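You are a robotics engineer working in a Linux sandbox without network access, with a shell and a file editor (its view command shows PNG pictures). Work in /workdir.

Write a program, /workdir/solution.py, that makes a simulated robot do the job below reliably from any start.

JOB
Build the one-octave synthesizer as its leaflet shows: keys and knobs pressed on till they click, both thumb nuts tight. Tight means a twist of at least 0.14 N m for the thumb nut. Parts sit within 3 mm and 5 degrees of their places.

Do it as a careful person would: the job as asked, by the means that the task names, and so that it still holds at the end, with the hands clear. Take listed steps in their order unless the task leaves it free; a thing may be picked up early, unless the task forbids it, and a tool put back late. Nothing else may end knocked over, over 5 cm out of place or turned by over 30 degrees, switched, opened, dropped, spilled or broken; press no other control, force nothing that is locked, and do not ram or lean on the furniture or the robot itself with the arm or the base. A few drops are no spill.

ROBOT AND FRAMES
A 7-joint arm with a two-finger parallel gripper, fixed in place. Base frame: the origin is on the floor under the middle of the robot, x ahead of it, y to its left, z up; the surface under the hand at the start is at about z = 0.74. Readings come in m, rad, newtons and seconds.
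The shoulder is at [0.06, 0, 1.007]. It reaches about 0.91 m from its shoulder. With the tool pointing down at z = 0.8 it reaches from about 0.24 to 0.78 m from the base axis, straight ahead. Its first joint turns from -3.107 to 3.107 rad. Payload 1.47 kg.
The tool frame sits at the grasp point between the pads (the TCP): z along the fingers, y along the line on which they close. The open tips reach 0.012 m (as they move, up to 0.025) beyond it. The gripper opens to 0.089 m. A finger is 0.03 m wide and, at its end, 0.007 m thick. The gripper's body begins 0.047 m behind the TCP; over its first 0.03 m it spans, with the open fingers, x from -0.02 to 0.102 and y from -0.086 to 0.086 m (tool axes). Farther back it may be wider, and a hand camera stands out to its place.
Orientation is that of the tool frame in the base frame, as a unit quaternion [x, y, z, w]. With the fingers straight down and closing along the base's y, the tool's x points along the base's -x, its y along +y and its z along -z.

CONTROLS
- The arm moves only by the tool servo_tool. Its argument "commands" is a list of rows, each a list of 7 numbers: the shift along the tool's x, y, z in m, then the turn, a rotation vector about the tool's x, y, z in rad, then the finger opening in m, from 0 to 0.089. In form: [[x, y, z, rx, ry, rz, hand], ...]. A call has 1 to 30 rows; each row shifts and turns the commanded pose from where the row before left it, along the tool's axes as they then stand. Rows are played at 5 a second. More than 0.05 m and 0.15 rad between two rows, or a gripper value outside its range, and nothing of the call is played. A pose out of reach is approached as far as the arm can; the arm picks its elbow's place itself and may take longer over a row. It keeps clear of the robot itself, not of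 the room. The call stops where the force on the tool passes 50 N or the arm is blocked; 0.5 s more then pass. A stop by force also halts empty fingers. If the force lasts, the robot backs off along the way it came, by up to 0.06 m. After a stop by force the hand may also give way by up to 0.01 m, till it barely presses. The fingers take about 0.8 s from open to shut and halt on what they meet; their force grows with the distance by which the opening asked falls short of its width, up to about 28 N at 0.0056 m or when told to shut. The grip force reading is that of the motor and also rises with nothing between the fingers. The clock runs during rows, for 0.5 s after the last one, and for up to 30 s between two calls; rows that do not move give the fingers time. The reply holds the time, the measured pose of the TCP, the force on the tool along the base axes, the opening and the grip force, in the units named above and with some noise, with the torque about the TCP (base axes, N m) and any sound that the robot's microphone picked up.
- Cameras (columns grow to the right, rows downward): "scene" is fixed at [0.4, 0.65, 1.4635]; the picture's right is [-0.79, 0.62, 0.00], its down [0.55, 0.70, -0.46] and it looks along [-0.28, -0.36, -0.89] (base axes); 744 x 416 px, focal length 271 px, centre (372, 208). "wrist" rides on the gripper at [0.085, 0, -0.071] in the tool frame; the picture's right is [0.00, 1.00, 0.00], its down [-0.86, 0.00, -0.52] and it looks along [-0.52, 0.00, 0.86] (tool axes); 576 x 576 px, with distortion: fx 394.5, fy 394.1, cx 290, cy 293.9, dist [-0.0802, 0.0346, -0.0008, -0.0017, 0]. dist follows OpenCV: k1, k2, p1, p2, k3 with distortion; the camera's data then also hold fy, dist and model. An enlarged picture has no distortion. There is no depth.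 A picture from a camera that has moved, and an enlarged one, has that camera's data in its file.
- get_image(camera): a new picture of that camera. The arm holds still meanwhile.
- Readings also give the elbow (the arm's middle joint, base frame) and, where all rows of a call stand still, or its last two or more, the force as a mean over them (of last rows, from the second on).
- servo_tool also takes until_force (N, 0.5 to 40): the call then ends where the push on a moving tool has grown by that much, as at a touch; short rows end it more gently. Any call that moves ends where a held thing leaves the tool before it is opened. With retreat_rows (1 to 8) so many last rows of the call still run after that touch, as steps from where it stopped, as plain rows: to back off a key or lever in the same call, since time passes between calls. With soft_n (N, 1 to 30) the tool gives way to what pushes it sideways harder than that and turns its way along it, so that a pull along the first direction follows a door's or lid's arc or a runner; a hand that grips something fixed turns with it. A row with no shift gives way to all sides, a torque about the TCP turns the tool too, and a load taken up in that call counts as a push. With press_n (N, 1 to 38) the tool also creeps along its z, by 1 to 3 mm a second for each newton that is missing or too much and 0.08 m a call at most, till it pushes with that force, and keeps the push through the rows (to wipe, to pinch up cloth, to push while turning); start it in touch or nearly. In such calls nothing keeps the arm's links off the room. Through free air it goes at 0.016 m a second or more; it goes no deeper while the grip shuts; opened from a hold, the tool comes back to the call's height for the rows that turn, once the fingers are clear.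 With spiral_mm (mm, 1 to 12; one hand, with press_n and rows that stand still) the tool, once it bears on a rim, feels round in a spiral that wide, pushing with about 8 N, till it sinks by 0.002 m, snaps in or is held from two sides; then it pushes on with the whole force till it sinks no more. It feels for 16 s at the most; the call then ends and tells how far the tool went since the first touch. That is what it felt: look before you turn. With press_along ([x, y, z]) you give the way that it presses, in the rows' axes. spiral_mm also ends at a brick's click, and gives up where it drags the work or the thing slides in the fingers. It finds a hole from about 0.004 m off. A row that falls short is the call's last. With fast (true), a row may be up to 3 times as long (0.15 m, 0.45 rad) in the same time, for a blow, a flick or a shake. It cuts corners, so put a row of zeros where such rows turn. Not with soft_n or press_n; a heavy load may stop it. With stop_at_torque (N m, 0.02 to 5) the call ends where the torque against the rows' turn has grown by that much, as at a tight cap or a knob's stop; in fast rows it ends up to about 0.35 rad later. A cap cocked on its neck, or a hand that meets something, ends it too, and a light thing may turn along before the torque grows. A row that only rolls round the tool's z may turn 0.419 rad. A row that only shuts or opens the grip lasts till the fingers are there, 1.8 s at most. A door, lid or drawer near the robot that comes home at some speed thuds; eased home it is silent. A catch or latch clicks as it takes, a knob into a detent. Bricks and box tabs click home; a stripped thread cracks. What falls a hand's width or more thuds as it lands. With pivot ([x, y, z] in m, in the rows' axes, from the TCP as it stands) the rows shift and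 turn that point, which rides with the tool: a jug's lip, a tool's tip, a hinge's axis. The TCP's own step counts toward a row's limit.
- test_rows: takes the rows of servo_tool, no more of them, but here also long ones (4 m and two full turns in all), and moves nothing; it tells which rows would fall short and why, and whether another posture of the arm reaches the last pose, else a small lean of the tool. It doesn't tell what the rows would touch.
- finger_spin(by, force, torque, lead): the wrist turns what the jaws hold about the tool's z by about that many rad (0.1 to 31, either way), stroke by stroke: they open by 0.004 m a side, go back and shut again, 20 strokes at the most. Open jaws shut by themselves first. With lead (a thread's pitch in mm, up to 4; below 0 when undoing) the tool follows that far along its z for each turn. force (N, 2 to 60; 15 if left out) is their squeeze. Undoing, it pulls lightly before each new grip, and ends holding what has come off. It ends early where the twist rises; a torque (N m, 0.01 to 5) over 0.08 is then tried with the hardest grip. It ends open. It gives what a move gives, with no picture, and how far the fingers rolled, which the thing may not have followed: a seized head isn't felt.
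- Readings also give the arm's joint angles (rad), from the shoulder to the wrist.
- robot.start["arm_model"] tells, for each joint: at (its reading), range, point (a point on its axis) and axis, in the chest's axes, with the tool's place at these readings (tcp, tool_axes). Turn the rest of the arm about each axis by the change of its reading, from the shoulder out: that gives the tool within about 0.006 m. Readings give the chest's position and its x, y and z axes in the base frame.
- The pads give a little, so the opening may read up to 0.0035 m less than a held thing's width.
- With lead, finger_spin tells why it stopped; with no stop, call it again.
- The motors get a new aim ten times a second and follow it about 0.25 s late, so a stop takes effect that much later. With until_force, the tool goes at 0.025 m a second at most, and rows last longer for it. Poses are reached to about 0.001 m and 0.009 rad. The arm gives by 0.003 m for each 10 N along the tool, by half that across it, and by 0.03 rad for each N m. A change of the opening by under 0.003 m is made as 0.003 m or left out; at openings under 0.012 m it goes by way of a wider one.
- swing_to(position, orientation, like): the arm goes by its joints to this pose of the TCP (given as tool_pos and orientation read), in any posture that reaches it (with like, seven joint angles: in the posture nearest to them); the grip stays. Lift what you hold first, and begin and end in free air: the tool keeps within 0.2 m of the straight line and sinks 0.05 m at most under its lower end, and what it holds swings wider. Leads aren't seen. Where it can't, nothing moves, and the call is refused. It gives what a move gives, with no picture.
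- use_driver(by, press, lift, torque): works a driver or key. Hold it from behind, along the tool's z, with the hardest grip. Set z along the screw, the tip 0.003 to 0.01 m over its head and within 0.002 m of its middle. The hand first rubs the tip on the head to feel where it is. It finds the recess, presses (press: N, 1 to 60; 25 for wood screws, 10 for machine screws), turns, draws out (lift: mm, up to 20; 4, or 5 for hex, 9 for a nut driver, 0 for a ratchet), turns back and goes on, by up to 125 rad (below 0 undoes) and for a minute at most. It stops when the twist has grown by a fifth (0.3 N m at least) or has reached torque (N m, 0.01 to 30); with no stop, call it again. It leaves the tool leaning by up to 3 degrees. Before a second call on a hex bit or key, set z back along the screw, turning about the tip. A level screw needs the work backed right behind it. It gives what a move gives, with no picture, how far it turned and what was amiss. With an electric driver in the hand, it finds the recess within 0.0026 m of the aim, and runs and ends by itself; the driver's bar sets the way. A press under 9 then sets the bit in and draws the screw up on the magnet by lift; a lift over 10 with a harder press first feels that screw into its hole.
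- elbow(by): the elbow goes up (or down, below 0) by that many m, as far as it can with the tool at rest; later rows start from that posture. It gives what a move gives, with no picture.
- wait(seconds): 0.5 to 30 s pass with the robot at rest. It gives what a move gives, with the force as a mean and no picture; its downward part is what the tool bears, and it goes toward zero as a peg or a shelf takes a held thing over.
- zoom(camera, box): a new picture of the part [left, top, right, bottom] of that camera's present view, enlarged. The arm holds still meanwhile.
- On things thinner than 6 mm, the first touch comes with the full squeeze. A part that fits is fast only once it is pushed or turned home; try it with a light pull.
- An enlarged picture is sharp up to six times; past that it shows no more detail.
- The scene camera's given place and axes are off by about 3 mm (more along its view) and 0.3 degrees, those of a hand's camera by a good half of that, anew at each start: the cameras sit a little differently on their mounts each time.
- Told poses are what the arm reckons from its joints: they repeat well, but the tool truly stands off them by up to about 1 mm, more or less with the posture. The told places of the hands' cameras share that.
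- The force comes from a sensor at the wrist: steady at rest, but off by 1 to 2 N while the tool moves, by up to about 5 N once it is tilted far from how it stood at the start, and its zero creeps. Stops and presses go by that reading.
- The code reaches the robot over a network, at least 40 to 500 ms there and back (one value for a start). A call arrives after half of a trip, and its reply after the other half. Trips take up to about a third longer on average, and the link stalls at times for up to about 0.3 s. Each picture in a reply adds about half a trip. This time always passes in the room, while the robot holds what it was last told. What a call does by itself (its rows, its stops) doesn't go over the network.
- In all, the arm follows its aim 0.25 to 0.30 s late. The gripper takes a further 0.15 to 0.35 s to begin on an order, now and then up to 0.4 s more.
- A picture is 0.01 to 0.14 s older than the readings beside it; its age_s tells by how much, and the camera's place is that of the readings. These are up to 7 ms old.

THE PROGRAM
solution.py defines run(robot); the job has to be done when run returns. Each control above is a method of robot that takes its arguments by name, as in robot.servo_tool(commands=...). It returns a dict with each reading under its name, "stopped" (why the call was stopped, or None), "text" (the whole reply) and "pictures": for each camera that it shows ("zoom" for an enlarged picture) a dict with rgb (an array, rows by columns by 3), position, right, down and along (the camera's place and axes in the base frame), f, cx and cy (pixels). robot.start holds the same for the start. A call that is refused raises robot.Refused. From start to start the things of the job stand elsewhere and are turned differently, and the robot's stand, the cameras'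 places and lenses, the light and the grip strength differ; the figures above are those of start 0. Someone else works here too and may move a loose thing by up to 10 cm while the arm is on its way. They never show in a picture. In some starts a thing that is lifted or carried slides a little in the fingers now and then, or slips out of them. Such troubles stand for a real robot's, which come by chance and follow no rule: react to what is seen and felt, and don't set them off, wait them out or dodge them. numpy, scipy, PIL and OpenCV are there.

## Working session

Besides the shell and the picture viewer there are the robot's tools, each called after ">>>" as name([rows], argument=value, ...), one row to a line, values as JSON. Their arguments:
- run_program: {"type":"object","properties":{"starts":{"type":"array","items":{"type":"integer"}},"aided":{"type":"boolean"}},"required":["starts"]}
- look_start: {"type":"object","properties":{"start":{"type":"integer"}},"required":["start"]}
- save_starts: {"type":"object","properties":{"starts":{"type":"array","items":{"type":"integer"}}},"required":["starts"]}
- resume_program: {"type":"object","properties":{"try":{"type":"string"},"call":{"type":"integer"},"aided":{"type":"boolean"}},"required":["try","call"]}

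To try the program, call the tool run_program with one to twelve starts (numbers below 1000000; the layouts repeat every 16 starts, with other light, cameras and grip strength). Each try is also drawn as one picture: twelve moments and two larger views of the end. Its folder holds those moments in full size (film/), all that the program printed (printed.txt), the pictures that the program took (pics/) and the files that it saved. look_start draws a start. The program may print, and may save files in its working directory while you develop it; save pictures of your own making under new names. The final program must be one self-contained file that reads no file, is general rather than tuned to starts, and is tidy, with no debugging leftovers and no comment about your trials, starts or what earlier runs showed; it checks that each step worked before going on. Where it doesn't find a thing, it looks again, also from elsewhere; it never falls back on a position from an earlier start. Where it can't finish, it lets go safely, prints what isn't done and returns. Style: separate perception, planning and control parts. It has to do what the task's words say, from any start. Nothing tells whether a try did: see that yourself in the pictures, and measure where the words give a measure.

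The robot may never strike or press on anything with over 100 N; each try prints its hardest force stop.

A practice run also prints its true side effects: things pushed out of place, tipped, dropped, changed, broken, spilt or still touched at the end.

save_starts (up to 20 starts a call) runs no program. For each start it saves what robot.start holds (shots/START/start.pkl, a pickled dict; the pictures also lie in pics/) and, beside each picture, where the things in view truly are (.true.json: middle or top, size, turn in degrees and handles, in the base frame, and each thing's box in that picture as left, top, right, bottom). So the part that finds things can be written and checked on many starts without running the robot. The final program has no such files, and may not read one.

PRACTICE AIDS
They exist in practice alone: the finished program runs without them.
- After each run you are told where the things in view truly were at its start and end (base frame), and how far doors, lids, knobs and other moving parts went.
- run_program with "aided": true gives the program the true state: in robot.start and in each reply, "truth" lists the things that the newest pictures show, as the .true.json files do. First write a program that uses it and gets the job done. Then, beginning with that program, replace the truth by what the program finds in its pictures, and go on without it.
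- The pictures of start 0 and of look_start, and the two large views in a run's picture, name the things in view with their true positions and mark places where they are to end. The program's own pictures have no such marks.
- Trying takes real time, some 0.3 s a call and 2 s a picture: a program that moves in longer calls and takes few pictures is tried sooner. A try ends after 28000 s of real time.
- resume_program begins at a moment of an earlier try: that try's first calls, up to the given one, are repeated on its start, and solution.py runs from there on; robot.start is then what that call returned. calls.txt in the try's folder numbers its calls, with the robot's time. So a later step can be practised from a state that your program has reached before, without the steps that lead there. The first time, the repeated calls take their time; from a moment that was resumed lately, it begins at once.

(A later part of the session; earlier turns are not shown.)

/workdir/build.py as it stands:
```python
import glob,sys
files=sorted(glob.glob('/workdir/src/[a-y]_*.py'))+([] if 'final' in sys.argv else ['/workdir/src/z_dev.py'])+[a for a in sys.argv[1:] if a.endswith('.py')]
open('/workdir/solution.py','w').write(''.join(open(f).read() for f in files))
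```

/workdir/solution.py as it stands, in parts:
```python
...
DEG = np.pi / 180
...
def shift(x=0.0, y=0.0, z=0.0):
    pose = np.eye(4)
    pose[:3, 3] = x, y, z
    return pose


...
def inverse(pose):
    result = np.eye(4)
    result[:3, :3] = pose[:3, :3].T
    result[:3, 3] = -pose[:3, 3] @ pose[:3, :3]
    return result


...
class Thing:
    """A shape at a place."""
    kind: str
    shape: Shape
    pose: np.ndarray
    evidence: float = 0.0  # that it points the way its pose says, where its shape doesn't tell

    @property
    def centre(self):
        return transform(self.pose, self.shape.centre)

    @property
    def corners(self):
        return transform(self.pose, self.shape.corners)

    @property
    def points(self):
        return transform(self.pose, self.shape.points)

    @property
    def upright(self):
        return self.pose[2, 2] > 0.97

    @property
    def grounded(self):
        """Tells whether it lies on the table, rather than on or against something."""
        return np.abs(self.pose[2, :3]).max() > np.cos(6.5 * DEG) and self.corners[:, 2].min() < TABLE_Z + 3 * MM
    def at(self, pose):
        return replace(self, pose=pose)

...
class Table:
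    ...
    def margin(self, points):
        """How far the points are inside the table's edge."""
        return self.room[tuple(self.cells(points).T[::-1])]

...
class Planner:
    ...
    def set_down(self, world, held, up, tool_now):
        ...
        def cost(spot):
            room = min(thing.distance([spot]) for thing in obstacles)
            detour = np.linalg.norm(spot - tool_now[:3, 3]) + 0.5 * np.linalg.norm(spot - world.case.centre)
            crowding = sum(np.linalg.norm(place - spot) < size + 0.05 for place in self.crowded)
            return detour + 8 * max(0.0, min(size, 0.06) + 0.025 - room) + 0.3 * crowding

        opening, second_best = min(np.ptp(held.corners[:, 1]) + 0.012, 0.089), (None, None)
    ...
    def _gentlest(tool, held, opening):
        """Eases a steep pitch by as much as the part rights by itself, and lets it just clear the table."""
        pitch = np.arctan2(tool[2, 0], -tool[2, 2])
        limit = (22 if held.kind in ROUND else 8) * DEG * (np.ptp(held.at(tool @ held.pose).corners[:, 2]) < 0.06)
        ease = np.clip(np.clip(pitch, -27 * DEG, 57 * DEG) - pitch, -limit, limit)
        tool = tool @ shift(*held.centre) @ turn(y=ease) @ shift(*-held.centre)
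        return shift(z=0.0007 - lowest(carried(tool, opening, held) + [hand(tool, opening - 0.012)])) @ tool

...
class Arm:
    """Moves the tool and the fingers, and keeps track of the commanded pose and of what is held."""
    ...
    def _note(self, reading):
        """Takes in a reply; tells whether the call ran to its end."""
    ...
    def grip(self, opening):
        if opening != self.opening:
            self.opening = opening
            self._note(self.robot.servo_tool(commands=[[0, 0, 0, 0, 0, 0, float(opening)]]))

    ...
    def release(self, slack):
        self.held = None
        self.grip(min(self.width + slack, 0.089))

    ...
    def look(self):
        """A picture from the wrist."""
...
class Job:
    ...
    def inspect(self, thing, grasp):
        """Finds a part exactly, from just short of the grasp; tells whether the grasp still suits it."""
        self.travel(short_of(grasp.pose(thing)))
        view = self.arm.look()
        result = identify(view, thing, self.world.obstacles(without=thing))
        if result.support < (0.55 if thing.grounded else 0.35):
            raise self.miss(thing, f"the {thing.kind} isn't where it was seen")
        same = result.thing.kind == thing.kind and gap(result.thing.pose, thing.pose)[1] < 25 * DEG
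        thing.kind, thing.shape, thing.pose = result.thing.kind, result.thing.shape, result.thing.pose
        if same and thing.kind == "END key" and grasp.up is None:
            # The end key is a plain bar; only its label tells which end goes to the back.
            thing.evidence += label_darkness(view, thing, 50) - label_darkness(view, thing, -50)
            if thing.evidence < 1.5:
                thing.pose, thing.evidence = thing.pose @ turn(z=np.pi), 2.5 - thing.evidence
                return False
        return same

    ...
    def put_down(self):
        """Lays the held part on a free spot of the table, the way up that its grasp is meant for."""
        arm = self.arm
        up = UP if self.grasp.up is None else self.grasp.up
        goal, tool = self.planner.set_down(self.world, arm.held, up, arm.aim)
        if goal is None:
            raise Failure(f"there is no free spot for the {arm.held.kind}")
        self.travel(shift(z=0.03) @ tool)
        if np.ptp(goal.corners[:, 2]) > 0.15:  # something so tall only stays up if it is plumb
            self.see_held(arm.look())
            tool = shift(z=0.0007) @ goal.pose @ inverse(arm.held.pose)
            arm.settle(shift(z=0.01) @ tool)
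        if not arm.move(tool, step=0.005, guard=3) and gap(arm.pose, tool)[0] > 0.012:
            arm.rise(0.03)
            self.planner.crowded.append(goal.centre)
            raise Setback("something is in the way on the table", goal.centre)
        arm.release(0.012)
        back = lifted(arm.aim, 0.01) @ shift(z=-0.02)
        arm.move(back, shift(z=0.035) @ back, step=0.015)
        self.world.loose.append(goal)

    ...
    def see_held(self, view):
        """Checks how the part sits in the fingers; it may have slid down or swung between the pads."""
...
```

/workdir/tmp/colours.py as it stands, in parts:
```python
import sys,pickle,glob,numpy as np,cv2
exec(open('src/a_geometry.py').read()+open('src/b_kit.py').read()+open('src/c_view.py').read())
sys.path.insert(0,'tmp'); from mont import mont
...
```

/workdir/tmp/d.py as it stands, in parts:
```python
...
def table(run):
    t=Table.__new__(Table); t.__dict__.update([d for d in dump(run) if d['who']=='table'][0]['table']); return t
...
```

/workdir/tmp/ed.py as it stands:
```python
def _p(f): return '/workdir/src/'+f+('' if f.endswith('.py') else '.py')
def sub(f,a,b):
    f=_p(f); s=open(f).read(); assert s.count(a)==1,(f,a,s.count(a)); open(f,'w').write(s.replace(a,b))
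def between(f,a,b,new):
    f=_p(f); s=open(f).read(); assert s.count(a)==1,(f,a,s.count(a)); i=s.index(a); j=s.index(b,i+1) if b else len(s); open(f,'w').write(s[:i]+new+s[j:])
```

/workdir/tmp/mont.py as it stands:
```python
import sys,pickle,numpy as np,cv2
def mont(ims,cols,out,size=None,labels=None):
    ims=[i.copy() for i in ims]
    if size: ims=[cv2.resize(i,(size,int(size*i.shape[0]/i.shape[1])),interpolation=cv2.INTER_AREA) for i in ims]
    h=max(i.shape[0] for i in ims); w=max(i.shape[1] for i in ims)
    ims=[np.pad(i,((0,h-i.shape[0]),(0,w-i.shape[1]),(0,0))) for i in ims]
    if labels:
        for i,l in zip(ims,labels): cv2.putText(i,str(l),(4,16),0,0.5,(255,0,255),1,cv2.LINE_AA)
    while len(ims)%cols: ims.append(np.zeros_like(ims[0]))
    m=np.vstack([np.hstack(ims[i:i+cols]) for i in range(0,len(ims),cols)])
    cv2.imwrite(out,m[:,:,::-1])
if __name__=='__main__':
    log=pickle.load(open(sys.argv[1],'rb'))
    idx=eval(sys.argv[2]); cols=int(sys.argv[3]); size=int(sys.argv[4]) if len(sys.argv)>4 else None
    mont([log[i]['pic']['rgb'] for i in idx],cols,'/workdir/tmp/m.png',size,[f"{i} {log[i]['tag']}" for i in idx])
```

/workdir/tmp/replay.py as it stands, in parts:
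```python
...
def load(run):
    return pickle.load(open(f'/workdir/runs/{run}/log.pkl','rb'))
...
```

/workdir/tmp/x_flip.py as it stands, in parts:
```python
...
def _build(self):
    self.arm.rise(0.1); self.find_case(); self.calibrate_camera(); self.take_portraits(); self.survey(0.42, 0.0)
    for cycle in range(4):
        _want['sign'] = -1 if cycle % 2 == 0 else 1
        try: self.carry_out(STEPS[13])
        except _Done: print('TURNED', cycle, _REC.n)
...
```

```bash
cd /workdir && cat > tmp/fl.sh <<'E'
for d in runs/$1_*; do echo "== $d"; grep -E 'plumb|^panel|TURNED|inspect|thud|Gave|Error' $d/out.txt | sed -e 's/mm\[.*//' -e 's/now.*//' -e 's/^ *//' -e 's/inspect panel //' -e 's/fit //' -e 's/panel: //' -e 's/plumb //' -e 's/  */ /g' | cut -c1-60 | uniq -c | sed -e 's/^ *//' -e 's/^1 //' | tr '\n' '|' | cut -c1-${2:-1500}; echo; done
E
bash tmp/fl.sh 032
```

```text
== runs/032_start3
#75 s0.96 |[1. 0. 0.] |#100 s0.98 |[ 0.154 0. -0.988] |TURNED 0 115|#119 s0.95 |[ 1. -0. 0.002] |#143 s0.99 |[0.158 0.001 0.987] |TURNED 1 158|#162 s0.98 |the panel slipped out of the fingers|#188 s0.96 |[ 1. 0.001 -0.003] |#212 s0.98 |[ 0.151 -0. -0.989] |TURNED 2 227|#231 s0.94 |[ 1. 0.001 -0.002] |#255 s0.99 |[0.174 0.001 0.985] |TURNED 3 270|

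== runs/032_start6
#82 s0.80 |[ 1. 0.003 -0.003] |#106 s0.88 |[ 0.143 -0.001 -0.99 ] |TURNED 0 121|#125 s0.92 |[-1. -0.001 0. ] |#149 s0.13 |the panel isn't where it was seen|#166 s0.47 |the panel isn't where it was seen|#183 s1.00 |[-0.001 -0.107 -0.994] |#204 s1.00 |[ 1. -0.001 0.005] |#228 s0.93 |[ 0.047 -0.001 0.999] |TURNED 1 243|#247 s0.83 |[ 1. 0.002 -0.003] |#271 s0.87 |[ 0.162 0. -0.987] |TURNED 2 286|#290 s0.92 |[-1. 0.001 0. ] |#314 s0.94 |[-0.147 -0. 0.989] |TURNED 3 329|

== runs/032_start8
#78 s0.87 |[ 1. -0.001 -0.002] |#102 s0.96 |[ 0.059 0. -0.998] |TURNED 0 117|#121 s0.92 |[ 1. -0. 0.] |#145 s0.98 |[0.072 0. 0.997] |TURNED 1 160|#164 s0.96 |[ 1. 0.001 -0.002] |#188 s0.99 |[ 0.058 0. -0.998] |TURNED 2 203|#207 s0.92 |[ 1. -0. -0.] |#231 s0.98 |[ 0.056 -0. 0.998] |TURNED 3 246|
```

```bash
cd /workdir; python3 - <<'E'
import pickle,numpy as np,sys,glob,os,cv2
from scipy.spatial.transform import Rotation as R
L=pickle.load(open('runs/032_start6/log.pkl','rb'))
for i in range(131,151):
    n,k,r=L[i]
    if isinstance(r,str): print(i,n,r[:80]); continue
    t=[x for x in r.get('truth',[]) if 'panel' in str(x.get('name',x))]
    if 'tool_pos' in r:
        M=R.from_quat(r['orientation']).as_matrix()
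        print(i,n[:5],len(k.get('commands',[])),np.round(np.array(r['tool_pos'])*1000-[0,0,740]),np.round(M[:,2],2),r['width'],r['ft_force'],(r['stopped'] or '')[:20],r.get('heard') or '')
sys.path.insert(0,'tmp')
from mont import mont
fs=sorted(glob.glob('runs/032_start6/pics/*_wrist.png'),key=lambda f:int(os.path.basename(f).split('_')[0]))
fs=[f for f in fs if 124<=int(os.path.basename(f).split('_')[0])<=170]
mont([cv2.imread(f)[:,:,::-1] for f in fs],5,'tmp/m.png',280,[os.path.basename(f).split('_')[0] for f in fs])
E
```

```text
131 servo 1 [ 448. -458.   28.] [-0.08  0.42 -0.91] 0.056 [0.0, 0.1, 0.4]  
132 servo 1 [ 448. -458.   28.] [-0.08  0.41 -0.91] 0.056 [-0.2, -0.1, 0.6]  
133 wait 0 [ 448. -458.   28.] [-0.08  0.41 -0.91] 0.056 [-0.2, -0.4, 1.4]  
135 servo 2 [ 448. -458.   64.] [-0.08  0.41 -0.91] 0.056 [-0.1, 0.2, -1.2]  
136 servo 3 [ 448. -458.  129.] [-0.08  0.42 -0.91] 0.056 [0.0, 0.2, -1.0]  
137 swing 0 [ 430. -352.  305.] [ 0.16 -0.89 -0.42] 0.056 [-0.1, 0.1, -1.1]  
138 servo 3 [ 430. -353.  236.] [ 0.15 -0.89 -0.42] 0.056 [-0.3, -0.1, -1.0]  
139 wait 0 [ 430. -353.  236.] [ 0.15 -0.89 -0.42] 0.056 [-0.2, 0.0, -1.1]  
141 servo 3 [ 430. -353.  215.] [ 0.15 -0.9  -0.42] 0.056 [-0.4, 0.3, -1.3]  
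142 wait 0 [ 431. -353.  215.] [ 0.16 -0.9  -0.41] 0.056 [-0.3, 0.3, -1.4]  
144 servo 4 [ 431. -354.  205.] [ 0.16 -0.9  -0.41] 0.056 [-0.3, 0.2, -0.9]  
145 servo 1 [ 431. -354.  205.] [ 0.16 -0.9  -0.41] 0.0677 [-0.3, 0.4, 0.2]  
146 servo 6 [ 428. -335.  258.] [ 0.16 -0.9  -0.41] 0.0677 [-0.2, 0.1, 0.4]  
147 servo 1 [ 428. -335.  258.] [ 0.16 -0.9  -0.41] 0.0716 [-0.3, 0.1, 0.3]  
148 servo 2 [ 428. -335.  282.] [ 0.16 -0.9  -0.41] 0.0716 [-0.3, 0.1, 0.3]  
149 swing 0 [ 439. -402.  283.] [-0.07  0.42 -0.91] 0.0716 [-0.4, 0.3, 0.5]  
150 servo 2 [ 439. -402.  260.] [-0.07  0.42 -0.91] 0.0716 [-0.2, 0.1, 0.3]  
```

View /workdir/tmp/m.png

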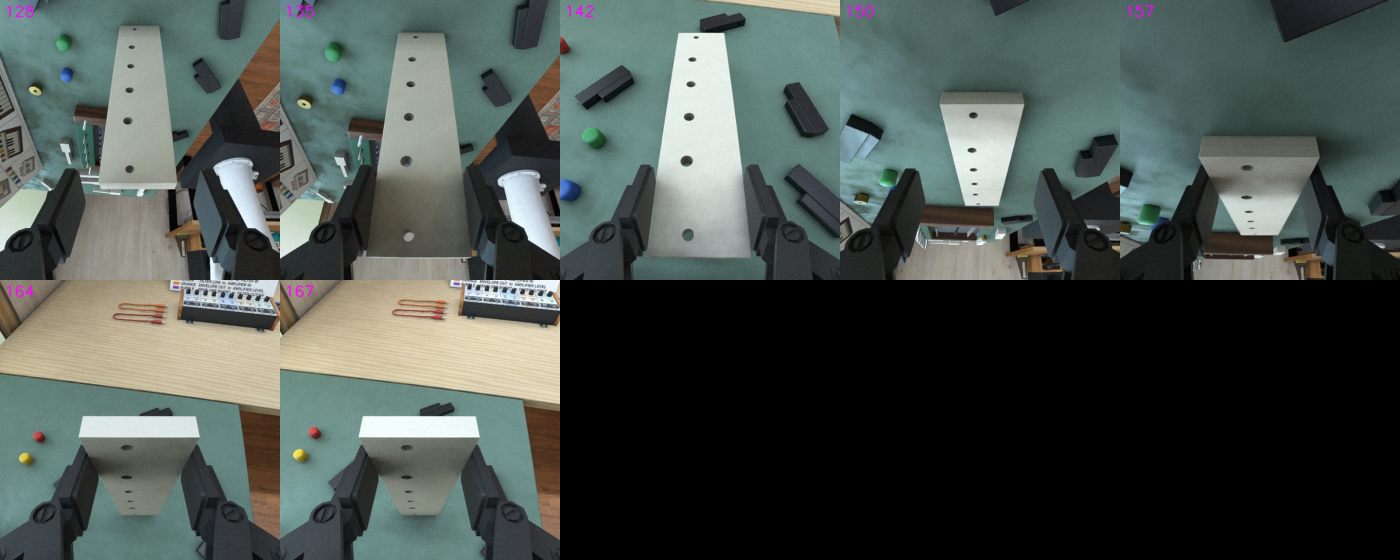

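```bash
cd /workdir && python3 - <<'E'
import pickle,numpy as np,sys,glob,os,cv2
L=pickle.load(open('runs/032_start6/log.pkl','rb'))
for i in range(126,175):
    n,k,r=L[i]
    if isinstance(r,str) or n!='get_image': continue
    t=[x for x in r.get('truth',[]) if 'panel' in str(x)]
    print(i,[{a:b for a,b in x.items() if a in('middle','top','turn_deg','turn','size')} for x in t])
sys.path.insert(0,'tmp')
from mont import mont
fs=sorted(glob.glob('runs/032_start6/pics/*_wrist.png'),key=lambda f:int(os.path.basename(f).split('_')[0]))
fs=[f for f in fs if 168<=int(os.path.basename(f).split('_')[0])<=200][:5]
mont([cv2.imread(f)[:,:,::-1] for f in fs],5,'tmp/m.png',280,[os.path.basename(f).split('_')[0] for f in fs])
E
```

```text
128 [{'size': [0.235, 0.056, 0.012]}]
134 [{'size': [0.235, 0.056, 0.012]}]
140 [{'size': [0.235, 0.056, 0.012]}]
143 [{'size': [0.235, 0.056, 0.012]}]
152 [{'size': [0.235, 0.056, 0.012]}]
156 [{'size': [0.235, 0.056, 0.012]}]
159 [{'size': [0.235, 0.056, 0.012]}]
162 [{'size': [0.235, 0.056, 0.012]}]
165 [{'size': [0.235, 0.056, 0.012]}]
169 [{'size': [0.235, 0.056, 0.012]}]
173 [{'size': [0.235, 0.056, 0.012]}]
```

View /workdir/tmp/m.png

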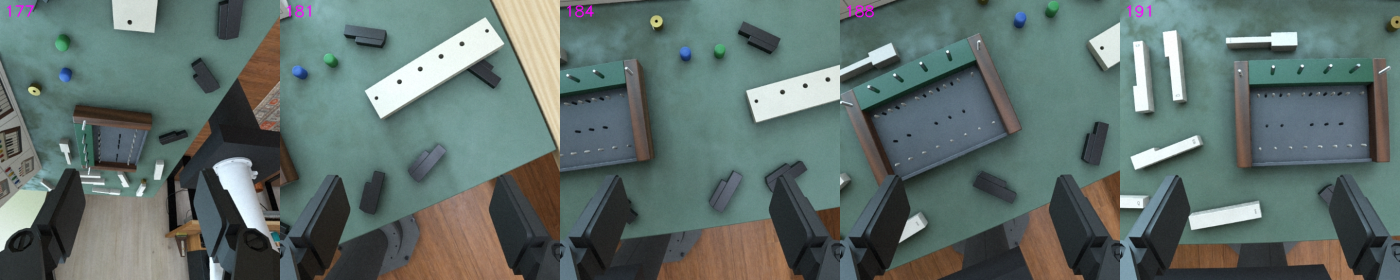

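```bash
cd /workdir && cat > tmp/e1.py <<'E'
from ed import *
sub('g_job','''  # something so tall only stays up if it is plumb
            self.see_held(arm.look())
            tool = shift(z=0.0007) @ goal.pose @ inverse(arm.held.pose)
''','''  # something so tall has to stand plumb and firm before it is let go
            self.see_held(arm.look())
            tool = shift(z=-0.0012) @ goal.pose @ inverse(arm.held.pose)
''')
E
(cd tmp && python3 e1.py) && sed -i 's/for cycle in range(4)/for cycle in range(8)/' tmp/x_flip.py && python3 build.py tmp/x_flip.py; python3 -m py_compile solution.py; awk 'length>120' src/[a-y]_*.py
```

```text
(no output)
```

>>> run_program(starts=[6,7,10], aided=true)

```text
start 6: the program ran to its end; ended at 1136 s after 640 calls; force stops 0; side effects: none; picture: runs/033_start6/film.png
truly, at the start (base frame, m): knob panel middle [0.432, -0.351, 0.746], turned -99.0 degrees; black piano key middle [0.311, -0.136, 0.746], turned -43.0 degrees; black piano key middle [0.31, -0.317, 0.746], turned 58.0 degrees; black piano key middle [0.436, -0.573, 0.746], turned -50.0 degrees; black piano key middle [0.321, -0.423, 0.746], turned 30.0 degrees; black piano key middle [0.561, -0.412, 0.746], turned 152.0 degrees; white cf piano key middle [0.546, 0.129, 0.749], turned 95.0 degrees; white dga piano key middle [0.466, 0.281, 0.749], turned -98.0 degrees; white eb piano key middle [0.408, 0.145, 0.749], turned -161.0 degrees; white cf piano key middle [0.323, 0.242, 0.749], turned 178.0 degrees; white dga piano key middle [0.697, 0.269, 0.749], turned -166.0 degrees; white dga piano key middle [0.582, -0.016, 0.749], turned 0.0 degrees; white eb piano key middle [0.532, 0.185, 0.749], turned -86.0 degrees; white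 end piano key middle [0.3, 0.052, 0.749], turned -171.0 degrees; thumb nut middle [0.332, 0.152, 0.747], turned -27.0 degrees; thumb nut middle [0.61, -0.243, 0.747], turned -48.0 degrees
truly, at the end (base frame, m): knob panel middle [0.493, -0.338, 0.759], turned -8.0 degrees; black piano key middle [0.335, -0.072, 0.746], turned -128.0 degrees; black piano key middle [0.31, -0.317, 0.746], turned 58.0 degrees; black piano key middle [0.436, -0.573, 0.746], turned -50.0 degrees; black piano key middle [0.321, -0.423, 0.746], turned 30.0 degrees; black piano key middle [0.561, -0.412, 0.746], turned 152.0 degrees; white cf piano key middle [0.546, 0.129, 0.749], turned 95.0 degrees; white dga piano key middle [0.466, 0.281, 0.749], turned -98.0 degrees; white eb piano key middle [0.408, 0.145, 0.749], turned -161.0 degrees; white dga piano key middle [0.697, 0.269, 0.749], turned -166.0 degrees; white dga piano key middle [0.582, -0.016, 0.749], turned 0.0 degrees; white eb piano key middle [0.532, 0.185, 0.749], turned -86.0 degrees; white end piano key middle [0.3, 0.052, 0.749], turned -171.0 degrees; thumb nut middle [0.332, 0.152, 0.747], turned -27.0 degrees; thumb nut middle [0.648, -0.27, 0.749], turned 26.0 degrees; red knob middle [0.661, -0.476, 0.749], turned 62.0 degrees
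panel: the panel isn't where it was seen | panel: the panel isn't where it was seen | panel: the panel isn't where it was seen | Gave up: harness limit | Not done: black key 1, black key 2, black key 3, black key 4, black key 5, white key 1 (C), white key 2 (D), w | cpu 357.491991538

start 7: the program ran to its end; ended at 851 s after 559 calls; force stops 0; side effects: none; picture: runs/033_start7/film.png
truly, at the start (base frame, m): knob panel middle [0.708, 0.168, 0.746], turned -52.0 degrees; black piano key middle [0.663, 0.057, 0.746], turned -144.0 degrees; black piano key middle [0.755, -0.036, 0.746], turned 139.0 degrees; black piano key middle [0.585, 0.173, 0.746], turned 58.0 degrees; black piano key middle [0.612, -0.011, 0.746], turned -117.0 degrees; black piano key middle [0.884, 0.124, 0.746], turned 71.0 degrees; white cf piano key middle [0.125, 0.565, 0.749], turned 125.0 degrees; white dga piano key middle [0.145, 0.447, 0.749], turned -144.0 degrees; white eb piano key middle [0.235, 0.692, 0.749], turned 117.0 degrees; white cf piano key middle [0.208, 0.539, 0.749], turned -48.0 degrees; white dga piano key middle [0.374, 0.727, 0.749], turned -32.0 degrees; white dga piano key middle [0.503, 0.556, 0.749], turned -143.0 degrees; white eb piano key middle [0.346, 0.562, 0.749], turned -86.0 degrees; white end piano key middle [0.248, 0.483, 0.749], turned -24.0 degrees; thumb nut middle [0.377, 0.302, 0.747], turned 177.0 degrees; thumb nut middle [0.606, 0.463, 0.747], turned -178.0 degrees
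truly, at the end (base frame, m): knob panel middle [0.689, 0.161, 0.746], turned -40.0 degrees; black piano key middle [0.663, 0.057, 0.746], turned -144.0 degrees; black piano key middle [0.755, -0.036, 0.746], turned 139.0 degrees; black piano key middle [0.585, 0.173, 0.746], turned 58.0 degrees; black piano key middle [0.612, -0.011, 0.746], turned -117.0 degrees; black piano key middle [0.884, 0.124, 0.746], turned 71.0 degrees; white cf piano key middle [0.125, 0.565, 0.749], turned 125.0 degrees; white dga piano key middle [0.145, 0.447, 0.749], turned -144.0 degrees; white eb piano key middle [0.235, 0.692, 0.749], turned 117.0 degrees; white cf piano key middle [0.208, 0.539, 0.749], turned -48.0 degrees; white dga piano key middle [0.374, 0.727, 0.749], turned -32.0 degrees; white dga piano key middle [0.503, 0.556, 0.749], turned -143.0 degrees; white eb piano key middle [0.346, 0.562, 0.749], turned -86.0 degrees; white end piano key middle [0.248, 0.483, 0.749], turned -24.0 degrees; thumb nut middle [0.377, 0.302, 0.747], turned 177.0 degrees; thumb nut middle [0.606, 0.463, 0.747], turned -178.0 degrees
TURNED 4 365 | TURNED 5 430 | TURNED 6 494 | TURNED 7 559 | Not done: black key 1, black key 2, black key 3, black key 4, black key 5, white key 1 (C), white key 2 (D), w | cpu 75.47980771399999

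start 10: the program ran to its end; ended at 1117 s after 675 calls; force stops 0; side effects: oct panel on the floor; picture: runs/033_start10/film.png
truly, at the start (base frame, m): knob panel middle [0.659, 0.104, 0.746], turned 68.0 degrees; black piano key middle [0.471, 0.432, 0.746], turned 83.0 degrees; black piano key middle [0.691, -0.032, 0.746], turned 138.0 degrees; black piano key middle [0.791, -0.017, 0.746], turned 158.0 degrees; black piano key middle [0.736, -0.113, 0.746], turned 134.0 degrees; black piano key middle [0.555, -0.09, 0.746], turned 63.0 degrees; white cf piano key middle [0.357, 0.419, 0.749], turned -42.0 degrees; white dga piano key middle [0.253, 0.415, 0.749], turned -36.0 degrees; white eb piano key middle [0.242, 0.273, 0.749], turned 63.0 degrees; white cf piano key middle [0.287, 0.661, 0.749], turned -45.0 degrees; white dga piano key middle [0.406, 0.649, 0.749], turned -27.0 degrees; white dga piano key middle [0.227, 0.545, 0.749], turned 3.0 degrees; white eb piano key middle [0.142, 0.458, 0.749], turned -10.0 degrees; white end piano key middle [0.404, 0.524, 0.749], turned -135.0 degrees; thumb nut middle [0.337, 0.19, 0.747], turned -58.0 degrees; thumb nut middle [0.5, 0.006, 0.747], turned -88.0 degrees
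truly, at the end (base frame, m): knob panel middle [-0.205, -0.541, 0.006], turned -120.0 degrees; black piano key middle [0.471, 0.432, 0.746], turned 83.0 degrees; black piano key middle [0.691, -0.032, 0.746], turned 138.0 degrees; black piano key middle [0.791, -0.017, 0.746], turned 158.0 degrees; black piano key middle [0.736, -0.113, 0.746], turned 134.0 degrees; black piano key middle [0.563, -0.089, 0.746], turned 44.0 degrees; white cf piano key middle [0.357, 0.419, 0.749], turned -42.0 degrees; white dga piano key middle [0.253, 0.415, 0.749], turned -36.0 degrees; white eb piano key middle [0.242, 0.273, 0.749], turned 63.0 degrees; white cf piano key middle [0.287, 0.661, 0.749], turned -45.0 degrees; white dga piano key middle [0.406, 0.649, 0.749], turned -27.0 degrees; white dga piano key middle [0.227, 0.545, 0.749], turned 3.0 degrees; white eb piano key middle [0.142, 0.458, 0.749], turned -10.0 degrees; white end piano key middle [0.404, 0.524, 0.749], turned -135.0 degrees; thumb nut middle [0.337, 0.19, 0.747], turned -58.0 degrees; thumb nut middle [0.5, 0.006, 0.747], turned -88.0 degrees
TURNED 6 471 | panel: there is no free way | panel: the panel isn't where it was seen | Gave up: the panel isn't to be found | Not done: black key 1, black key 2, black key 3, black key 4, black key 5, white key 1 (C), white key 2 (D), w | cpu 295.040736394
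```

```bash
cd /workdir && bash tmp/fl.sh 033 1100
```

```text
== runs/033_start10
#81 s0.95 |[-1. -0. -0.003] |#105 s0.89 |[-0.173 0. -0.985] |TURNED 0 120|#125 s0.91 |[-1. 0. 0.002] |there is no free way|#151 s0.90 |[-0.08 -0. 0.997] |TURNED 1 166|#172 s0.84 |[ 1. 0.001 -0.002] |there is no free way|#197 s0.78 |[1. 0. 0.003] |#223 s0.72 |[ 0.105 0. -0.995] |TURNED 2 238|#243 s0.91 |[ 1. -0. 0.002] |there is no free way|#268 s0.90 |[0.08 0. 0.997] |TURNED 3 283|#289 s0.88 |[-1. -0.002 0.004] |there is no free way|#314 s0.78 |[-1. -0. 0.002] |#340 s0.75 |[-0.106 -0. -0.994] |TURNED 4 355|#360 s0.90 |there is no free way|[-1. 0. 0.] |#385 s0.92 |[-0.048 0.001 0.999] |TURNED 5 400|#404 s0.86 |[-1. 0.001 -0.002] |there is no free way|#429 s0.76 |[-1. -0.001 0.002] |#456 s0.78 |[-0.103 -0.001 -0.995] |TURNED 6 471|#476 s0.90 |[-1. 0. -0.] |#495 servo_tool t810.3 z271.5 F[-0.2, -0.7, -0.1] w0.0677 th|there is no free way|#501 s0.08 |the panel isn't where it was seen|Gave up: the panel isn't to be found|

== runs/033_start6
#82 s0.79 |[ 1. -0.002 -0.006] |#106 s0.29 |the panel isn't where it was seen|#123 s1.00 |[ 0. -0.043 -0.999] |TURNED 0 138|#142 s0.99 |[-1. -0. -0.002] |#167 s0.55 |the panel isn't where it was seen|#345 s0.89 |[1. 0. 0.] |#370 s0.55 |the panel isn't where it was seen|#420 s0.91 |[ 1. -0. 0.] |#445 s0.88 |[1. 0.001 0.001] |#470 s0.95 |[ 1. -0.001 0.001] |#494 s0.94 |[1. 0.001 0.001] |#521 s0.94 |[1. 0. 0.001] |#546 s0.93 |[ 1. -0. 0.003] |#570 s0.92 |[1. 0.004 0.001] |#595 s0.96 |[ 1. -0.002 0.002] |#620 s0.15 |the panel isn't where it was seen|Gave up: harness limit|

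== runs/033_start7
#64 s0.99 |[-1. -0. 0.] |#91 s0.88 |[-0.185 -0.001 -0.983] |TURNED 0 106|#110 s1.00 |[-0.002 -0. -1. ] |#129 s0.89 |[-1. 0. -0.] |#155 s0.97 |[-0.192 0.001 0.981] |TURNED 1 170|#174 s0.98 |[-0.003 0.001 1. ] |#193 s0.94 |[-1. 0. -0.002] |#220 s0.95 |[-0.187 -0.001 -0.982] |TURNED 2 235|#239 s1.00 |[-0.003 -0. -1. ] |#258 s0.97 |[-1. 0.001 -0.002] |#285 s0.96 |[-0.219 0.001 0.976] |TURNED 3 300|#304 s0.94 |[-0.003 0.001 1. ] |#323 s0.92 |[-1. 0. -0.002] |#350 s0.99 |[-0.186 -0.001 -0.983] |TURNED 4 365|#369 s1.00 |[-0.002 -0. -1. ] |#388 s0.89 |[-1. 0.002 0.002] |#415 s0.96 |[-0.202 0.002 0.979] |TURNED 5 430|#434 s0.96 |[-0.004 0.001 1. ] |#453 s0.94 |[-1. 0. -0.001] |#479 s0.98 |[-0.207 -0.001 -0.978] |TURNED 6 494|#498 s1.00 |[-0.002 -0. -1. ] |#517 s0.95 |[-1. 0.001 0. ] |#544 s0.94 |[-0.188 0.002 0.982] |TURNED 7 559|
```

```bash
cd /workdir; cat > tmp/t50.py <<'E'
import pickle,numpy as np,sys
from scipy.spatial.transform import Rotation as R
run,a,b=sys.argv[1],int(sys.argv[2]),int(sys.argv[3])
L=pickle.load(open(f'runs/{run}/log.pkl','rb'))
for i in range(a,b):
    n,k,r=L[i]
    if isinstance(r,str): continue
    if n=='get_image':
        print('   ',[{a:b for a,b in x.items() if a not in('size','box','name','boxes','handles')} for x in r.get('truth',[]) if 'panel' in str(x)])
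    else:
        M=R.from_quat(r['orientation']).as_matrix()
        print(i,n[:5],np.round(np.array(r['tool_pos'])*1000-[0,0,740],1),np.round(M[:,2],2),r['width'],r['ft_force'],(r['stopped'] or '')[:20],r.get('heard') or '')
E
python3 tmp/t50.py 033_start6 96 110; grep -E 'see_held' runs/033_start6/out.txt | head -3; python3 - <<'E'
import pickle
L=pickle.load(open('/workdir/runs/033_start10/log.pkl','rb'))
print([i for i,(n,k,r) in enumerate(L) if not isinstance(r,str) and r.get('heard')])
E
```

```text
96 wait [ 430.3 -351.6  238.2] [ 0.15 -0.85 -0.5 ] 0.056 [-0.4, 0.1, -1.0]  
    [{'centre': [0.433, -0.373, 0.892], 'yaw': -28.0, 'tilt': 90, 'foot_top_z': [0.775, 1.01]}]
98 servo [ 430.5 -351.8  213. ] [ 0.15 -0.86 -0.49] 0.056 [-0.6, 0.0, -1.2]  
99 wait [ 430.6 -351.8  213.3] [ 0.15 -0.86 -0.49] 0.056 [-0.6, 0.0, -1.3]  
    [{'centre': [0.434, -0.375, 0.868], 'yaw': 77.0, 'tilt': 91, 'foot_top_z': [0.75, 0.986]}]
101 servo [ 430.4 -351.1  203.8] [ 0.15 -0.86 -0.49] 0.056 [-0.2, -0.1, -0.8]  
102 servo [ 431.1 -350.9  203.6] [ 0.15 -0.86 -0.49] 0.0677 [-0.4, 0.6, 0.9]  
103 servo [ 427.4 -334.2  258.4] [ 0.15 -0.86 -0.49] 0.0677 [-0.4, 0.1, 0.3]  
104 servo [ 427.5 -334.2  258.5] [ 0.15 -0.86 -0.49] 0.0716 [-0.5, 0.0, 0.3]  
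105 servo [ 427.8 -334.3  282.3] [ 0.15 -0.86 -0.49] 0.0716 [-0.2, -0.1, 0.2]  
106 swing [ 440.1 -401.7  283. ] [-0.07  0.41 -0.91] 0.0716 [-0.3, -0.3, -0.2]  
107 servo [ 439.2 -400.8  259.1] [-0.07  0.42 -0.91] 0.0716 [-0.1, 0.3, 0.3]  
108 wait [ 439.2 -401.   259.4] [-0.07  0.42 -0.91] 0.0716 [-0.1, 0.2, 0.3]  
    [{'centre': [0.412, -0.27, 0.769], 'yaw': 96.0, 'tilt': 169, 'foot_top_z': [0.74, 0.798]}]
    fit #94 see_held panel s0.79 mm[ 2.2  0.3 -1.3] deg[-0.2 -0.8 -0.2]
    fit #154 see_held panel s1.00 mm[-0.2 -0.1  0.2] deg[-0.  -0.1 -0. ]
    fit #357 see_held panel s1.00 mm[ 1.2 -0.1 -0.5] deg[ 0.1  0.  -0. ]
[495]
```

```bash
cd /workdir && python3 tmp/t50.py 033_start10 488 498 | cut -c1-130; grep -E 'see_held' runs/033_start10/out.txt | tail -2; echo; grep -E 'see_held' runs/032_start6/out.txt | sed -n 2p;  python3 tmp/t50.py 032_start6 143 144; echo; grep -E 'see_held' runs/033_start6/out.txt | tail -1; python3 - <<'E'
import pickle,glob
for d in sorted(glob.glob('/workdir/runs/03[23]_*')):
    L=pickle.load(open(d+'/log.pkl','rb'))
    out=[]
    for i,(n,k,r) in enumerate(L):
        if n=='get_image':
            for x in r.get('truth',[]):
                if 'panel' in str(x) and 0.745<x['foot_top_z'][0]<0.756 and x['foot_top_z'][1]>0.95: out.append((i,x['tilt']-90))
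    print(d[-12:],out)
E
```

```text
    [{'centre': [0.586, 0.062, 0.888], 'yaw': -130.0, 'tilt': 89, 'foot_top_z': [0.77, 1.006]}]
489 servo [596.2  79.1 216.7] [-0.24 -0.41 -0.88] 0.056 [-0.2, -0.8, -1.3]  
490 wait [596.2  79.1 216.9] [-0.24 -0.41 -0.88] 0.056 [-0.3, -0.9, -1.5]  
    [{'centre': [0.586, 0.063, 0.866], 'yaw': 127.0, 'tilt': 90, 'foot_top_z': [0.748, 0.984]}]
492 servo [596.3  79.4 208.6] [-0.24 -0.41 -0.88] 0.056 [-0.4, -0.6, 0.4] stopped in row 4: th 
493 wait [596.3  79.5 208.6] [-0.24 -0.41 -0.88] 0.056 [-0.2, -0.7, -0.1]  
494 servo [596.3  79.5 208.6] [-0.24 -0.41 -0.88] 0.0677 [-0.2, -0.6, 0.0]  
495 servo [601.3  87.2 271.7] [-0.24 -0.41 -0.88] 0.0677 [-0.2, -0.7, -0.1]  thud
496 servo [601.3  87.2 271.6] [-0.24 -0.41 -0.88] 0.0716 [-0.2, -0.8, -0.1]  
497 servo [601.   87.3 313.1] [-0.24 -0.41 -0.88] 0.0716 [-0.3, -0.7, 0.3]  
    fit #441 see_held panel s0.68 mm[ 0.7 -0.  -0.7] deg[ 0.1 -0.1  0. ]
    fit #488 see_held panel s1.00 mm[ 1.1 -0.1 -0.3] deg[ 0.  -1.3  0. ]

    fit #137 see_held panel s0.98 mm[ 0.7  0.5 -1.4] deg[-0.  -0.3 -0.2]
    [{'centre': [0.435, -0.374, 0.867], 'yaw': -46.0, 'tilt': 90, 'foot_top_z': [0.75, 0.985]}]

    fit #607 see_held panel s1.00 mm[-0.   0.2  0.2] deg[-0.   0.1 -0.1]
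s/032_start3 [(91, 0), (134, 0), (203, 0), (246, 0)]
s/032_start6 [(100, 0), (143, 0), (222, 0), (265, 1), (308, 0)]
s/032_start8 [(95, 0), (138, 0), (181, 0), (224, 0)]
/033_start10 [(96, 0), (140, 0), (187, 0), (212, 0), (258, 0), (305, 0), (329, 0), (375, 0), (419, 0), (444, 0), (491, 0)]
s/033_start6 [(100, 1), (160, 0), (376, 0), (451, 0), (476, 0), (501, 0), (527, 0), (552, 0), (577, 0), (601, 0), (626, 0)]
s/033_start7 [(79, 0), (144, 0), (208, 0), (273, 0), (338, 0), (403, 0), (468, 0), (532, 0)]
```

```bash
cd /workdir && cat > tmp/e1.py <<'E'
from ed import *
sub('a_geometry','''    @property
    def upright(self):
''','''    @property
    def height(self):
        return np.ptp(self.corners[:, 2])

    @property
    def topples(self):
        """Tells whether it stands so tall that the least push would have it over."""
        return self.height > 0.15

    @property
    def upright(self):
''')
sub('g_job','''        if np.ptp(goal.corners[:, 2]) > 0.15:  # something so tall has to stand plumb and firm before it is let go
''','''        if goal.topples:  # it has to stand plumb, and the grip has to ease before it opens
''')
sub('g_job','''        arm.release(0.012)
        back = lifted''','''        if goal.topples:
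            arm.grip(arm.width - 0.0003)
        arm.release(0.012)
        back = lifted''')
sub('g_job','(0.55 if thing.grounded else 0.35)','(0.55 if thing.grounded and not thing.topples else 0.35)')
sub('e_plan','''            return detour + 8 * max(0.0, min(size, 0.06) + 0.025 - room) + 0.3 * crowding
''','''            brink = max(0.0, rest.height + 0.03 - world.table.margin(spot)) * rest.topples
            return detour + 8 * max(0.0, min(size, 0.06) + 0.025 - room) + 0.3 * crowding + 4 * brink
''')
sub('e_plan','(np.ptp(held.at(tool @ held.pose).corners[:, 2]) < 0.06)','(held.at(tool @ held.pose).height < 0.06)')
E
(cd tmp && python3 e1.py) && python3 build.py tmp/x_flip.py; python3 -m py_compile solution.py; awk 'length>120' src/[a-y]_*.py
```

```text
(no output)
```

>>> run_program(starts=[6,10,13], aided=true)

```text
start 6: the program ran to its end; ended at 1316 s after 762 calls; force stops 0; side effects: none; picture: runs/034_start6/film.png
truly, at the start (base frame, m): knob panel middle [0.432, -0.351, 0.746], turned -99.0 degrees; black piano key middle [0.311, -0.136, 0.746], turned -43.0 degrees; black piano key middle [0.31, -0.317, 0.746], turned 58.0 degrees; black piano key middle [0.436, -0.573, 0.746], turned -50.0 degrees; black piano key middle [0.321, -0.423, 0.746], turned 30.0 degrees; black piano key middle [0.561, -0.412, 0.746], turned 152.0 degrees; white cf piano key middle [0.546, 0.129, 0.749], turned 95.0 degrees; white dga piano key middle [0.466, 0.281, 0.749], turned -98.0 degrees; white eb piano key middle [0.408, 0.145, 0.749], turned -161.0 degrees; white cf piano key middle [0.323, 0.242, 0.749], turned 178.0 degrees; white dga piano key middle [0.697, 0.269, 0.749], turned -166.0 degrees; white dga piano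 key middle [0.582, -0.016, 0.749], turned 0.0 degrees; white eb piano key middle [0.532, 0.185, 0.749], turned -86.0 degrees; white end piano key middle [0.3, 0.052, 0.749], turned -171.0 degrees; thumb nut middle [0.332, 0.152, 0.747], turned -27.0 degrees; thumb nut middle [0.61, -0.243, 0.747], turned -48.0 degrees
truly, at the end (base frame, m): knob panel middle [0.425, -0.423, 0.746], turned 60.0 degrees; black piano key middle [0.311, -0.136, 0.746], turned -43.0 degrees; black piano key middle [0.31, -0.317, 0.746], turned 58.0 degrees; black piano key middle [0.432, -0.582, 0.746], turned 11.0 degrees; black piano key middle [0.321, -0.423, 0.746], turned 30.0 degrees; black piano key middle [0.561, -0.412, 0.746], turned 152.0 degrees; white cf piano key middle [0.546, 0.129, 0.749], turned 95.0 degrees; white dga piano key middle [0.466, 0.281, 0.749], turned -98.0 degrees; white eb piano key middle [0.408, 0.145, 0.749], turned -161.0 degrees; white cf piano key middle [0.323, 0.242, 0.749], turned 178.0 degrees; white eb piano key middle [0.532, 0.185, 0.749], turned -86.0 degrees; white end piano key middle [0.3, 0.052, 0.749], turned -171.0 degrees; thumb nut middle [0.332, 0.152, 0.747], turned -27.0 degrees; thumb nut middle [0.61, -0.243, 0.747], turned -48.0 degrees; red knob middle [0.661, -0.476, 0.749], turned 62.0 degrees; yellow knob middle [0.664, -0.427, 0.749], turned -71.0 degrees
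TURNED 6 677 | panel: there is no free way | panel: there is no free way | TURNED 7 758 | Not done: black key 1, black key 2, black key 3, black key 4, black key 5, white key 1 (C), white key 2 (D), w | cpu 199.442365014

start 10: the program ran to its end; ended at 1388 s after 819 calls; force stops 0; side effects: none; picture: runs/034_start10/film.png
truly, at the start (base frame, m): knob panel middle [0.659, 0.104, 0.746], turned 68.0 degrees; black piano key middle [0.471, 0.432, 0.746], turned 83.0 degrees; black piano key middle [0.691, -0.032, 0.746], turned 138.0 degrees; black piano key middle [0.791, -0.017, 0.746], turned 158.0 degrees; black piano key middle [0.736, -0.113, 0.746], turned 134.0 degrees; black piano key middle [0.555, -0.09, 0.746], turned 63.0 degrees; white cf piano key middle [0.357, 0.419, 0.749], turned -42.0 degrees; white dga piano key middle [0.253, 0.415, 0.749], turned -36.0 degrees; white eb piano key middle [0.242, 0.273, 0.749], turned 63.0 degrees; white cf piano key middle [0.287, 0.661, 0.749], turned -45.0 degrees; white dga piano key middle [0.406, 0.649, 0.749], turned -27.0 degrees; white dga piano key middle [0.227, 0.545, 0.749], turned 3.0 degrees; white eb piano key middle [0.142, 0.458, 0.749], turned -10.0 degrees; white end piano key middle [0.404, 0.524, 0.749], turned -135.0 degrees; thumb nut middle [0.337, 0.19, 0.747], turned -58.0 degrees; thumb nut middle [0.5, 0.006, 0.747], turned -88.0 degrees
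truly, at the end (base frame, m): knob panel middle [0.633, 0.139, 0.746], turned -100.0 degrees; black piano key middle [0.471, 0.432, 0.746], turned 83.0 degrees; black piano key middle [0.722, -0.068, 0.746], turned 172.0 degrees; black piano key middle [0.791, -0.017, 0.746], turned 158.0 degrees; black piano key middle [0.74, -0.12, 0.746], turned 131.0 degrees; black piano key middle [0.555, -0.09, 0.746], turned 63.0 degrees; white cf piano key middle [0.357, 0.419, 0.749], turned -42.0 degrees; white dga piano key middle [0.253, 0.415, 0.749], turned -36.0 degrees; white eb piano key middle [0.242, 0.273, 0.749], turned 63.0 degrees; white cf piano key middle [0.287, 0.661, 0.749], turned -45.0 degrees; white dga piano key middle [0.406, 0.649, 0.749], turned -27.0 degrees; white dga piano key middle [0.227, 0.545, 0.749], turned 3.0 degrees; white eb piano key middle [0.142, 0.458, 0.749], turned -10.0 degrees; white end piano key middle [0.404, 0.524, 0.749], turned -135.0 degrees; thumb nut middle [0.337, 0.19, 0.747], turned -58.0 degrees; red knob middle [0.347, 0.128, 0.749], turned 59.0 degrees
TURNED 6 625 | panel: the panel isn't where it was seen | panel: there is no free way | TURNED 7 815 | Not done: black key 1, black key 2, black key 3, black key 4, black key 5, white key 1 (C), white key 2 (D), w | cpu 309.276352945

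start 13: the program ran to its end; ended at 1192 s after 604 calls; force stops 0; side effects: none; picture: runs/034_start13/film.png
truly, at the start (base frame, m): knob panel middle [0.772, 0.148, 0.746], turned -145.0 degrees; black piano key middle [0.552, 0.259, 0.746], turned -35.0 degrees; black piano key middle [0.375, 0.207, 0.746], turned -61.0 degrees; black piano key middle [0.655, 0.328, 0.746], turned 55.0 degrees; black piano key middle [0.257, 0.32, 0.746], turned -60.0 degrees; black piano key middle [0.63, 0.225, 0.746], turned 173.0 degrees; white cf piano key middle [0.045, 0.496, 0.749], turned 47.0 degrees; white dga piano key middle [0.127, 0.537, 0.749], turned -45.0 degrees; white eb piano key middle [0.103, 0.659, 0.749], turned 143.0 degrees; white cf piano key middle [0.107, 0.575, 0.749], turned -44.0 degrees; white dga piano key middle [0.2, 0.676, 0.749], turned -38.0 degrees; white dga piano key middle [0.343, 0.585, 0.749], turned 132.0 degrees; white eb piano key middle [0.268, 0.676, 0.749], turned -46.0 degrees; white end piano key middle [0.212, 0.546, 0.749], turned -39.0 degrees; thumb nut middle [0.182, 0.409, 0.747], turned 23.0 degrees; thumb nut middle [0.539, 0.326, 0.747], turned 111.0 degrees
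truly, at the end (base frame, m): knob panel middle [0.623, 0.046, 0.746], turned 128.0 degrees; black piano key middle [0.552, 0.259, 0.746], turned -35.0 degrees; black piano key middle [0.375, 0.207, 0.746], turned -61.0 degrees; black piano key middle [0.655, 0.328, 0.746], turned 55.0 degrees; black piano key middle [0.257, 0.32, 0.746], turned -60.0 degrees; black piano key middle [0.63, 0.225, 0.746], turned 173.0 degrees; white cf piano key middle [0.045, 0.496, 0.749], turned 47.0 degrees; white dga piano key middle [0.127, 0.537, 0.749], turned -45.0 degrees; white eb piano key middle [0.103, 0.659, 0.749], turned 143.0 degrees; white cf piano key middle [0.107, 0.575, 0.749], turned -44.0 degrees; white dga piano key middle [0.2, 0.676, 0.749], turned -38.0 degrees; white dga piano key middle [0.343, 0.585, 0.749], turned 132.0 degrees; white eb piano key middle [0.268, 0.676, 0.749], turned -46.0 degrees; white end piano key middle [0.212, 0.546, 0.749], turned -39.0 degrees; thumb nut middle [0.182, 0.409, 0.747], turned 23.0 degrees; thumb nut middle [0.539, 0.326, 0.747], turned 111.0 degrees
TURNED 6 521 | panel: there is no free way | panel: the panel slipped out of the fingers | TURNED 7 603 | Not done: black key 1, black key 2, black key 3, black key 4, black key 5, white key 1 (C), white key 2 (D), w | cpu 158.36165128
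```

```bash
cd /workdir && bash tmp/fl.sh 034 2000 | sed -E 's/\[-?1\. [^]]*\] /UP/g; s/\[[^]]*\] /lay/g; s/there is no free way/nfw/g'
```

```text
== runs/034_start10
#81 s0.97 |TURNED 0 81|#84 s0.97 |nfw|lay|#112 s0.14 |the panel isn't where it was seen|#129 s1.00 |UP|#157 s0.22 |the panel isn't where it was seen|TURNED 1 170|#174 s0.97 |lay|#206 s0.12 |the panel isn't where it was seen|#223 s1.00 |lay|#243 s0.96 |UP|#275 s0.89 |lay|TURNED 2 290|#295 s0.90 |nfw|UP|#328 s0.90 |lay|TURNED 3 345|#349 s0.97 |nfw|UP|#377 s0.82 |lay|TURNED 4 392|#397 s0.91 |nfw|UP|#431 s0.00 |the panel isn't where it was seen|#449 s0.93 |lay|#468 s0.90 |nfw|UP|#496 s0.99 |lay|TURNED 5 511|#516 s0.95 |nfw|UP|#544 s0.08 |the panel isn't where it was seen|#609 s1.00 |lay|TURNED 6 625|#629 s0.46 |the panel isn't where it was seen|#694 s0.94 |lay|#713 s0.91 |lay|#741 s0.90 |nfw|lay|TURNED 7 815|

== runs/034_start13
#75 s0.92 |TURNED 0 75|#79 s1.00 |lay|nfw|#104 s0.86 |#109 s0.89 |lay|TURNED 1 124|#128 s0.84 |lay|nfw|#154 s0.10 |the panel isn't where it was seen|#172 s0.91 |UP|#198 s0.79 |lay|TURNED 2 219|#225 s1.00 |UP|nfw|#252 s0.86 |lay|#279 s0.90 |lay|TURNED 3 294|#300 s0.86 |UP|nfw|#325 s0.82 |UP|#354 s0.78 |lay|TURNED 4 369|#375 s0.99 |UP|nfw|#402 s0.87 |lay|#430 s0.90 |lay|TURNED 5 445|#451 s0.86 |UP|nfw|#477 s0.82 |UP|#506 s0.82 |lay|TURNED 6 521|#526 s0.99 |lay|nfw|#552 s0.90 |lay|#580 s0.87 |the panel slipped out of the fingers|TURNED 7 603|

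== runs/034_start6
#82 s0.79 |lay|nfw|#110 s0.10 |the panel isn't where it was seen|#127 s0.99 |lay|#155 s0.95 |lay|TURNED 0 170|#174 s0.93 |lay|nfw|#200 s0.87 |UP|#228 s0.18 |the panel isn't where it was seen|#245 s1.00 |UP|#273 s0.55 |#279 s0.99 |lay|TURNED 1 294|#298 s0.81 |lay|nfw|#324 s0.69 |UP|#351 s0.81 |nfw|lay|TURNED 2 366|#372 s0.92 |UP|nfw|#399 s0.92 |UP|#427 s0.20 |the panel isn't where it was seen|#444 s1.00 |lay|#470 s0.98 |lay|TURNED 3 485|#489 s0.78 |UP|nfw|#515 s0.76 |UP|#543 s0.89 |lay|TURNED 4 558|#564 s0.93 |lay|nfw|#591 s0.82 |lay|#618 s0.88 |lay|TURNED 5 633|#639 s0.77 |UP|nfw|#664 s0.06 |the panel isn't where it was seen|TURNED 6 677|#681 s0.91 |UP|nfw|#707 s0.88 |UP|#738 s0.48 |#743 s0.88 |nfw|lay|TURNED 7 758|
```

```bash
cd /workdir && cat > tmp/e1.py <<'E'
from ed import *
sub('g_job','''  # it has to stand plumb, and the grip has to ease before it opens
''','''  # it has to stand plumb and on the table before it is let go
''')
sub('g_job','''        if goal.topples:
            arm.grip(arm.width - 0.0003)
''','')
E
(cd tmp && python3 e1.py) && cat >> tmp/x_flip.py <<'E'
_rl = Arm.release
def _rl2(self, slack):
    tall = self.held is not None and self.held.at(self.pose @ self.held.pose).topples
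    _rl(self, slack)
    if tall:
        out = []
        for _ in range(2):
            r = self.robot.get_image(camera='wrist')
            out += [x['tilt'] for x in r.get('truth', []) if 'panel' in str(x)]
            self._note(self.robot.wait(seconds=1.0))
        print('    plumb after release', out, 'pitch', round(np.arctan2(self.aim[2, 0], -self.aim[2, 2]) / DEG))
Arm.release = _rl2
E
python3 build.py tmp/x_flip.py; python3 -m py_compile solution.py
```

```text
(no output)
```

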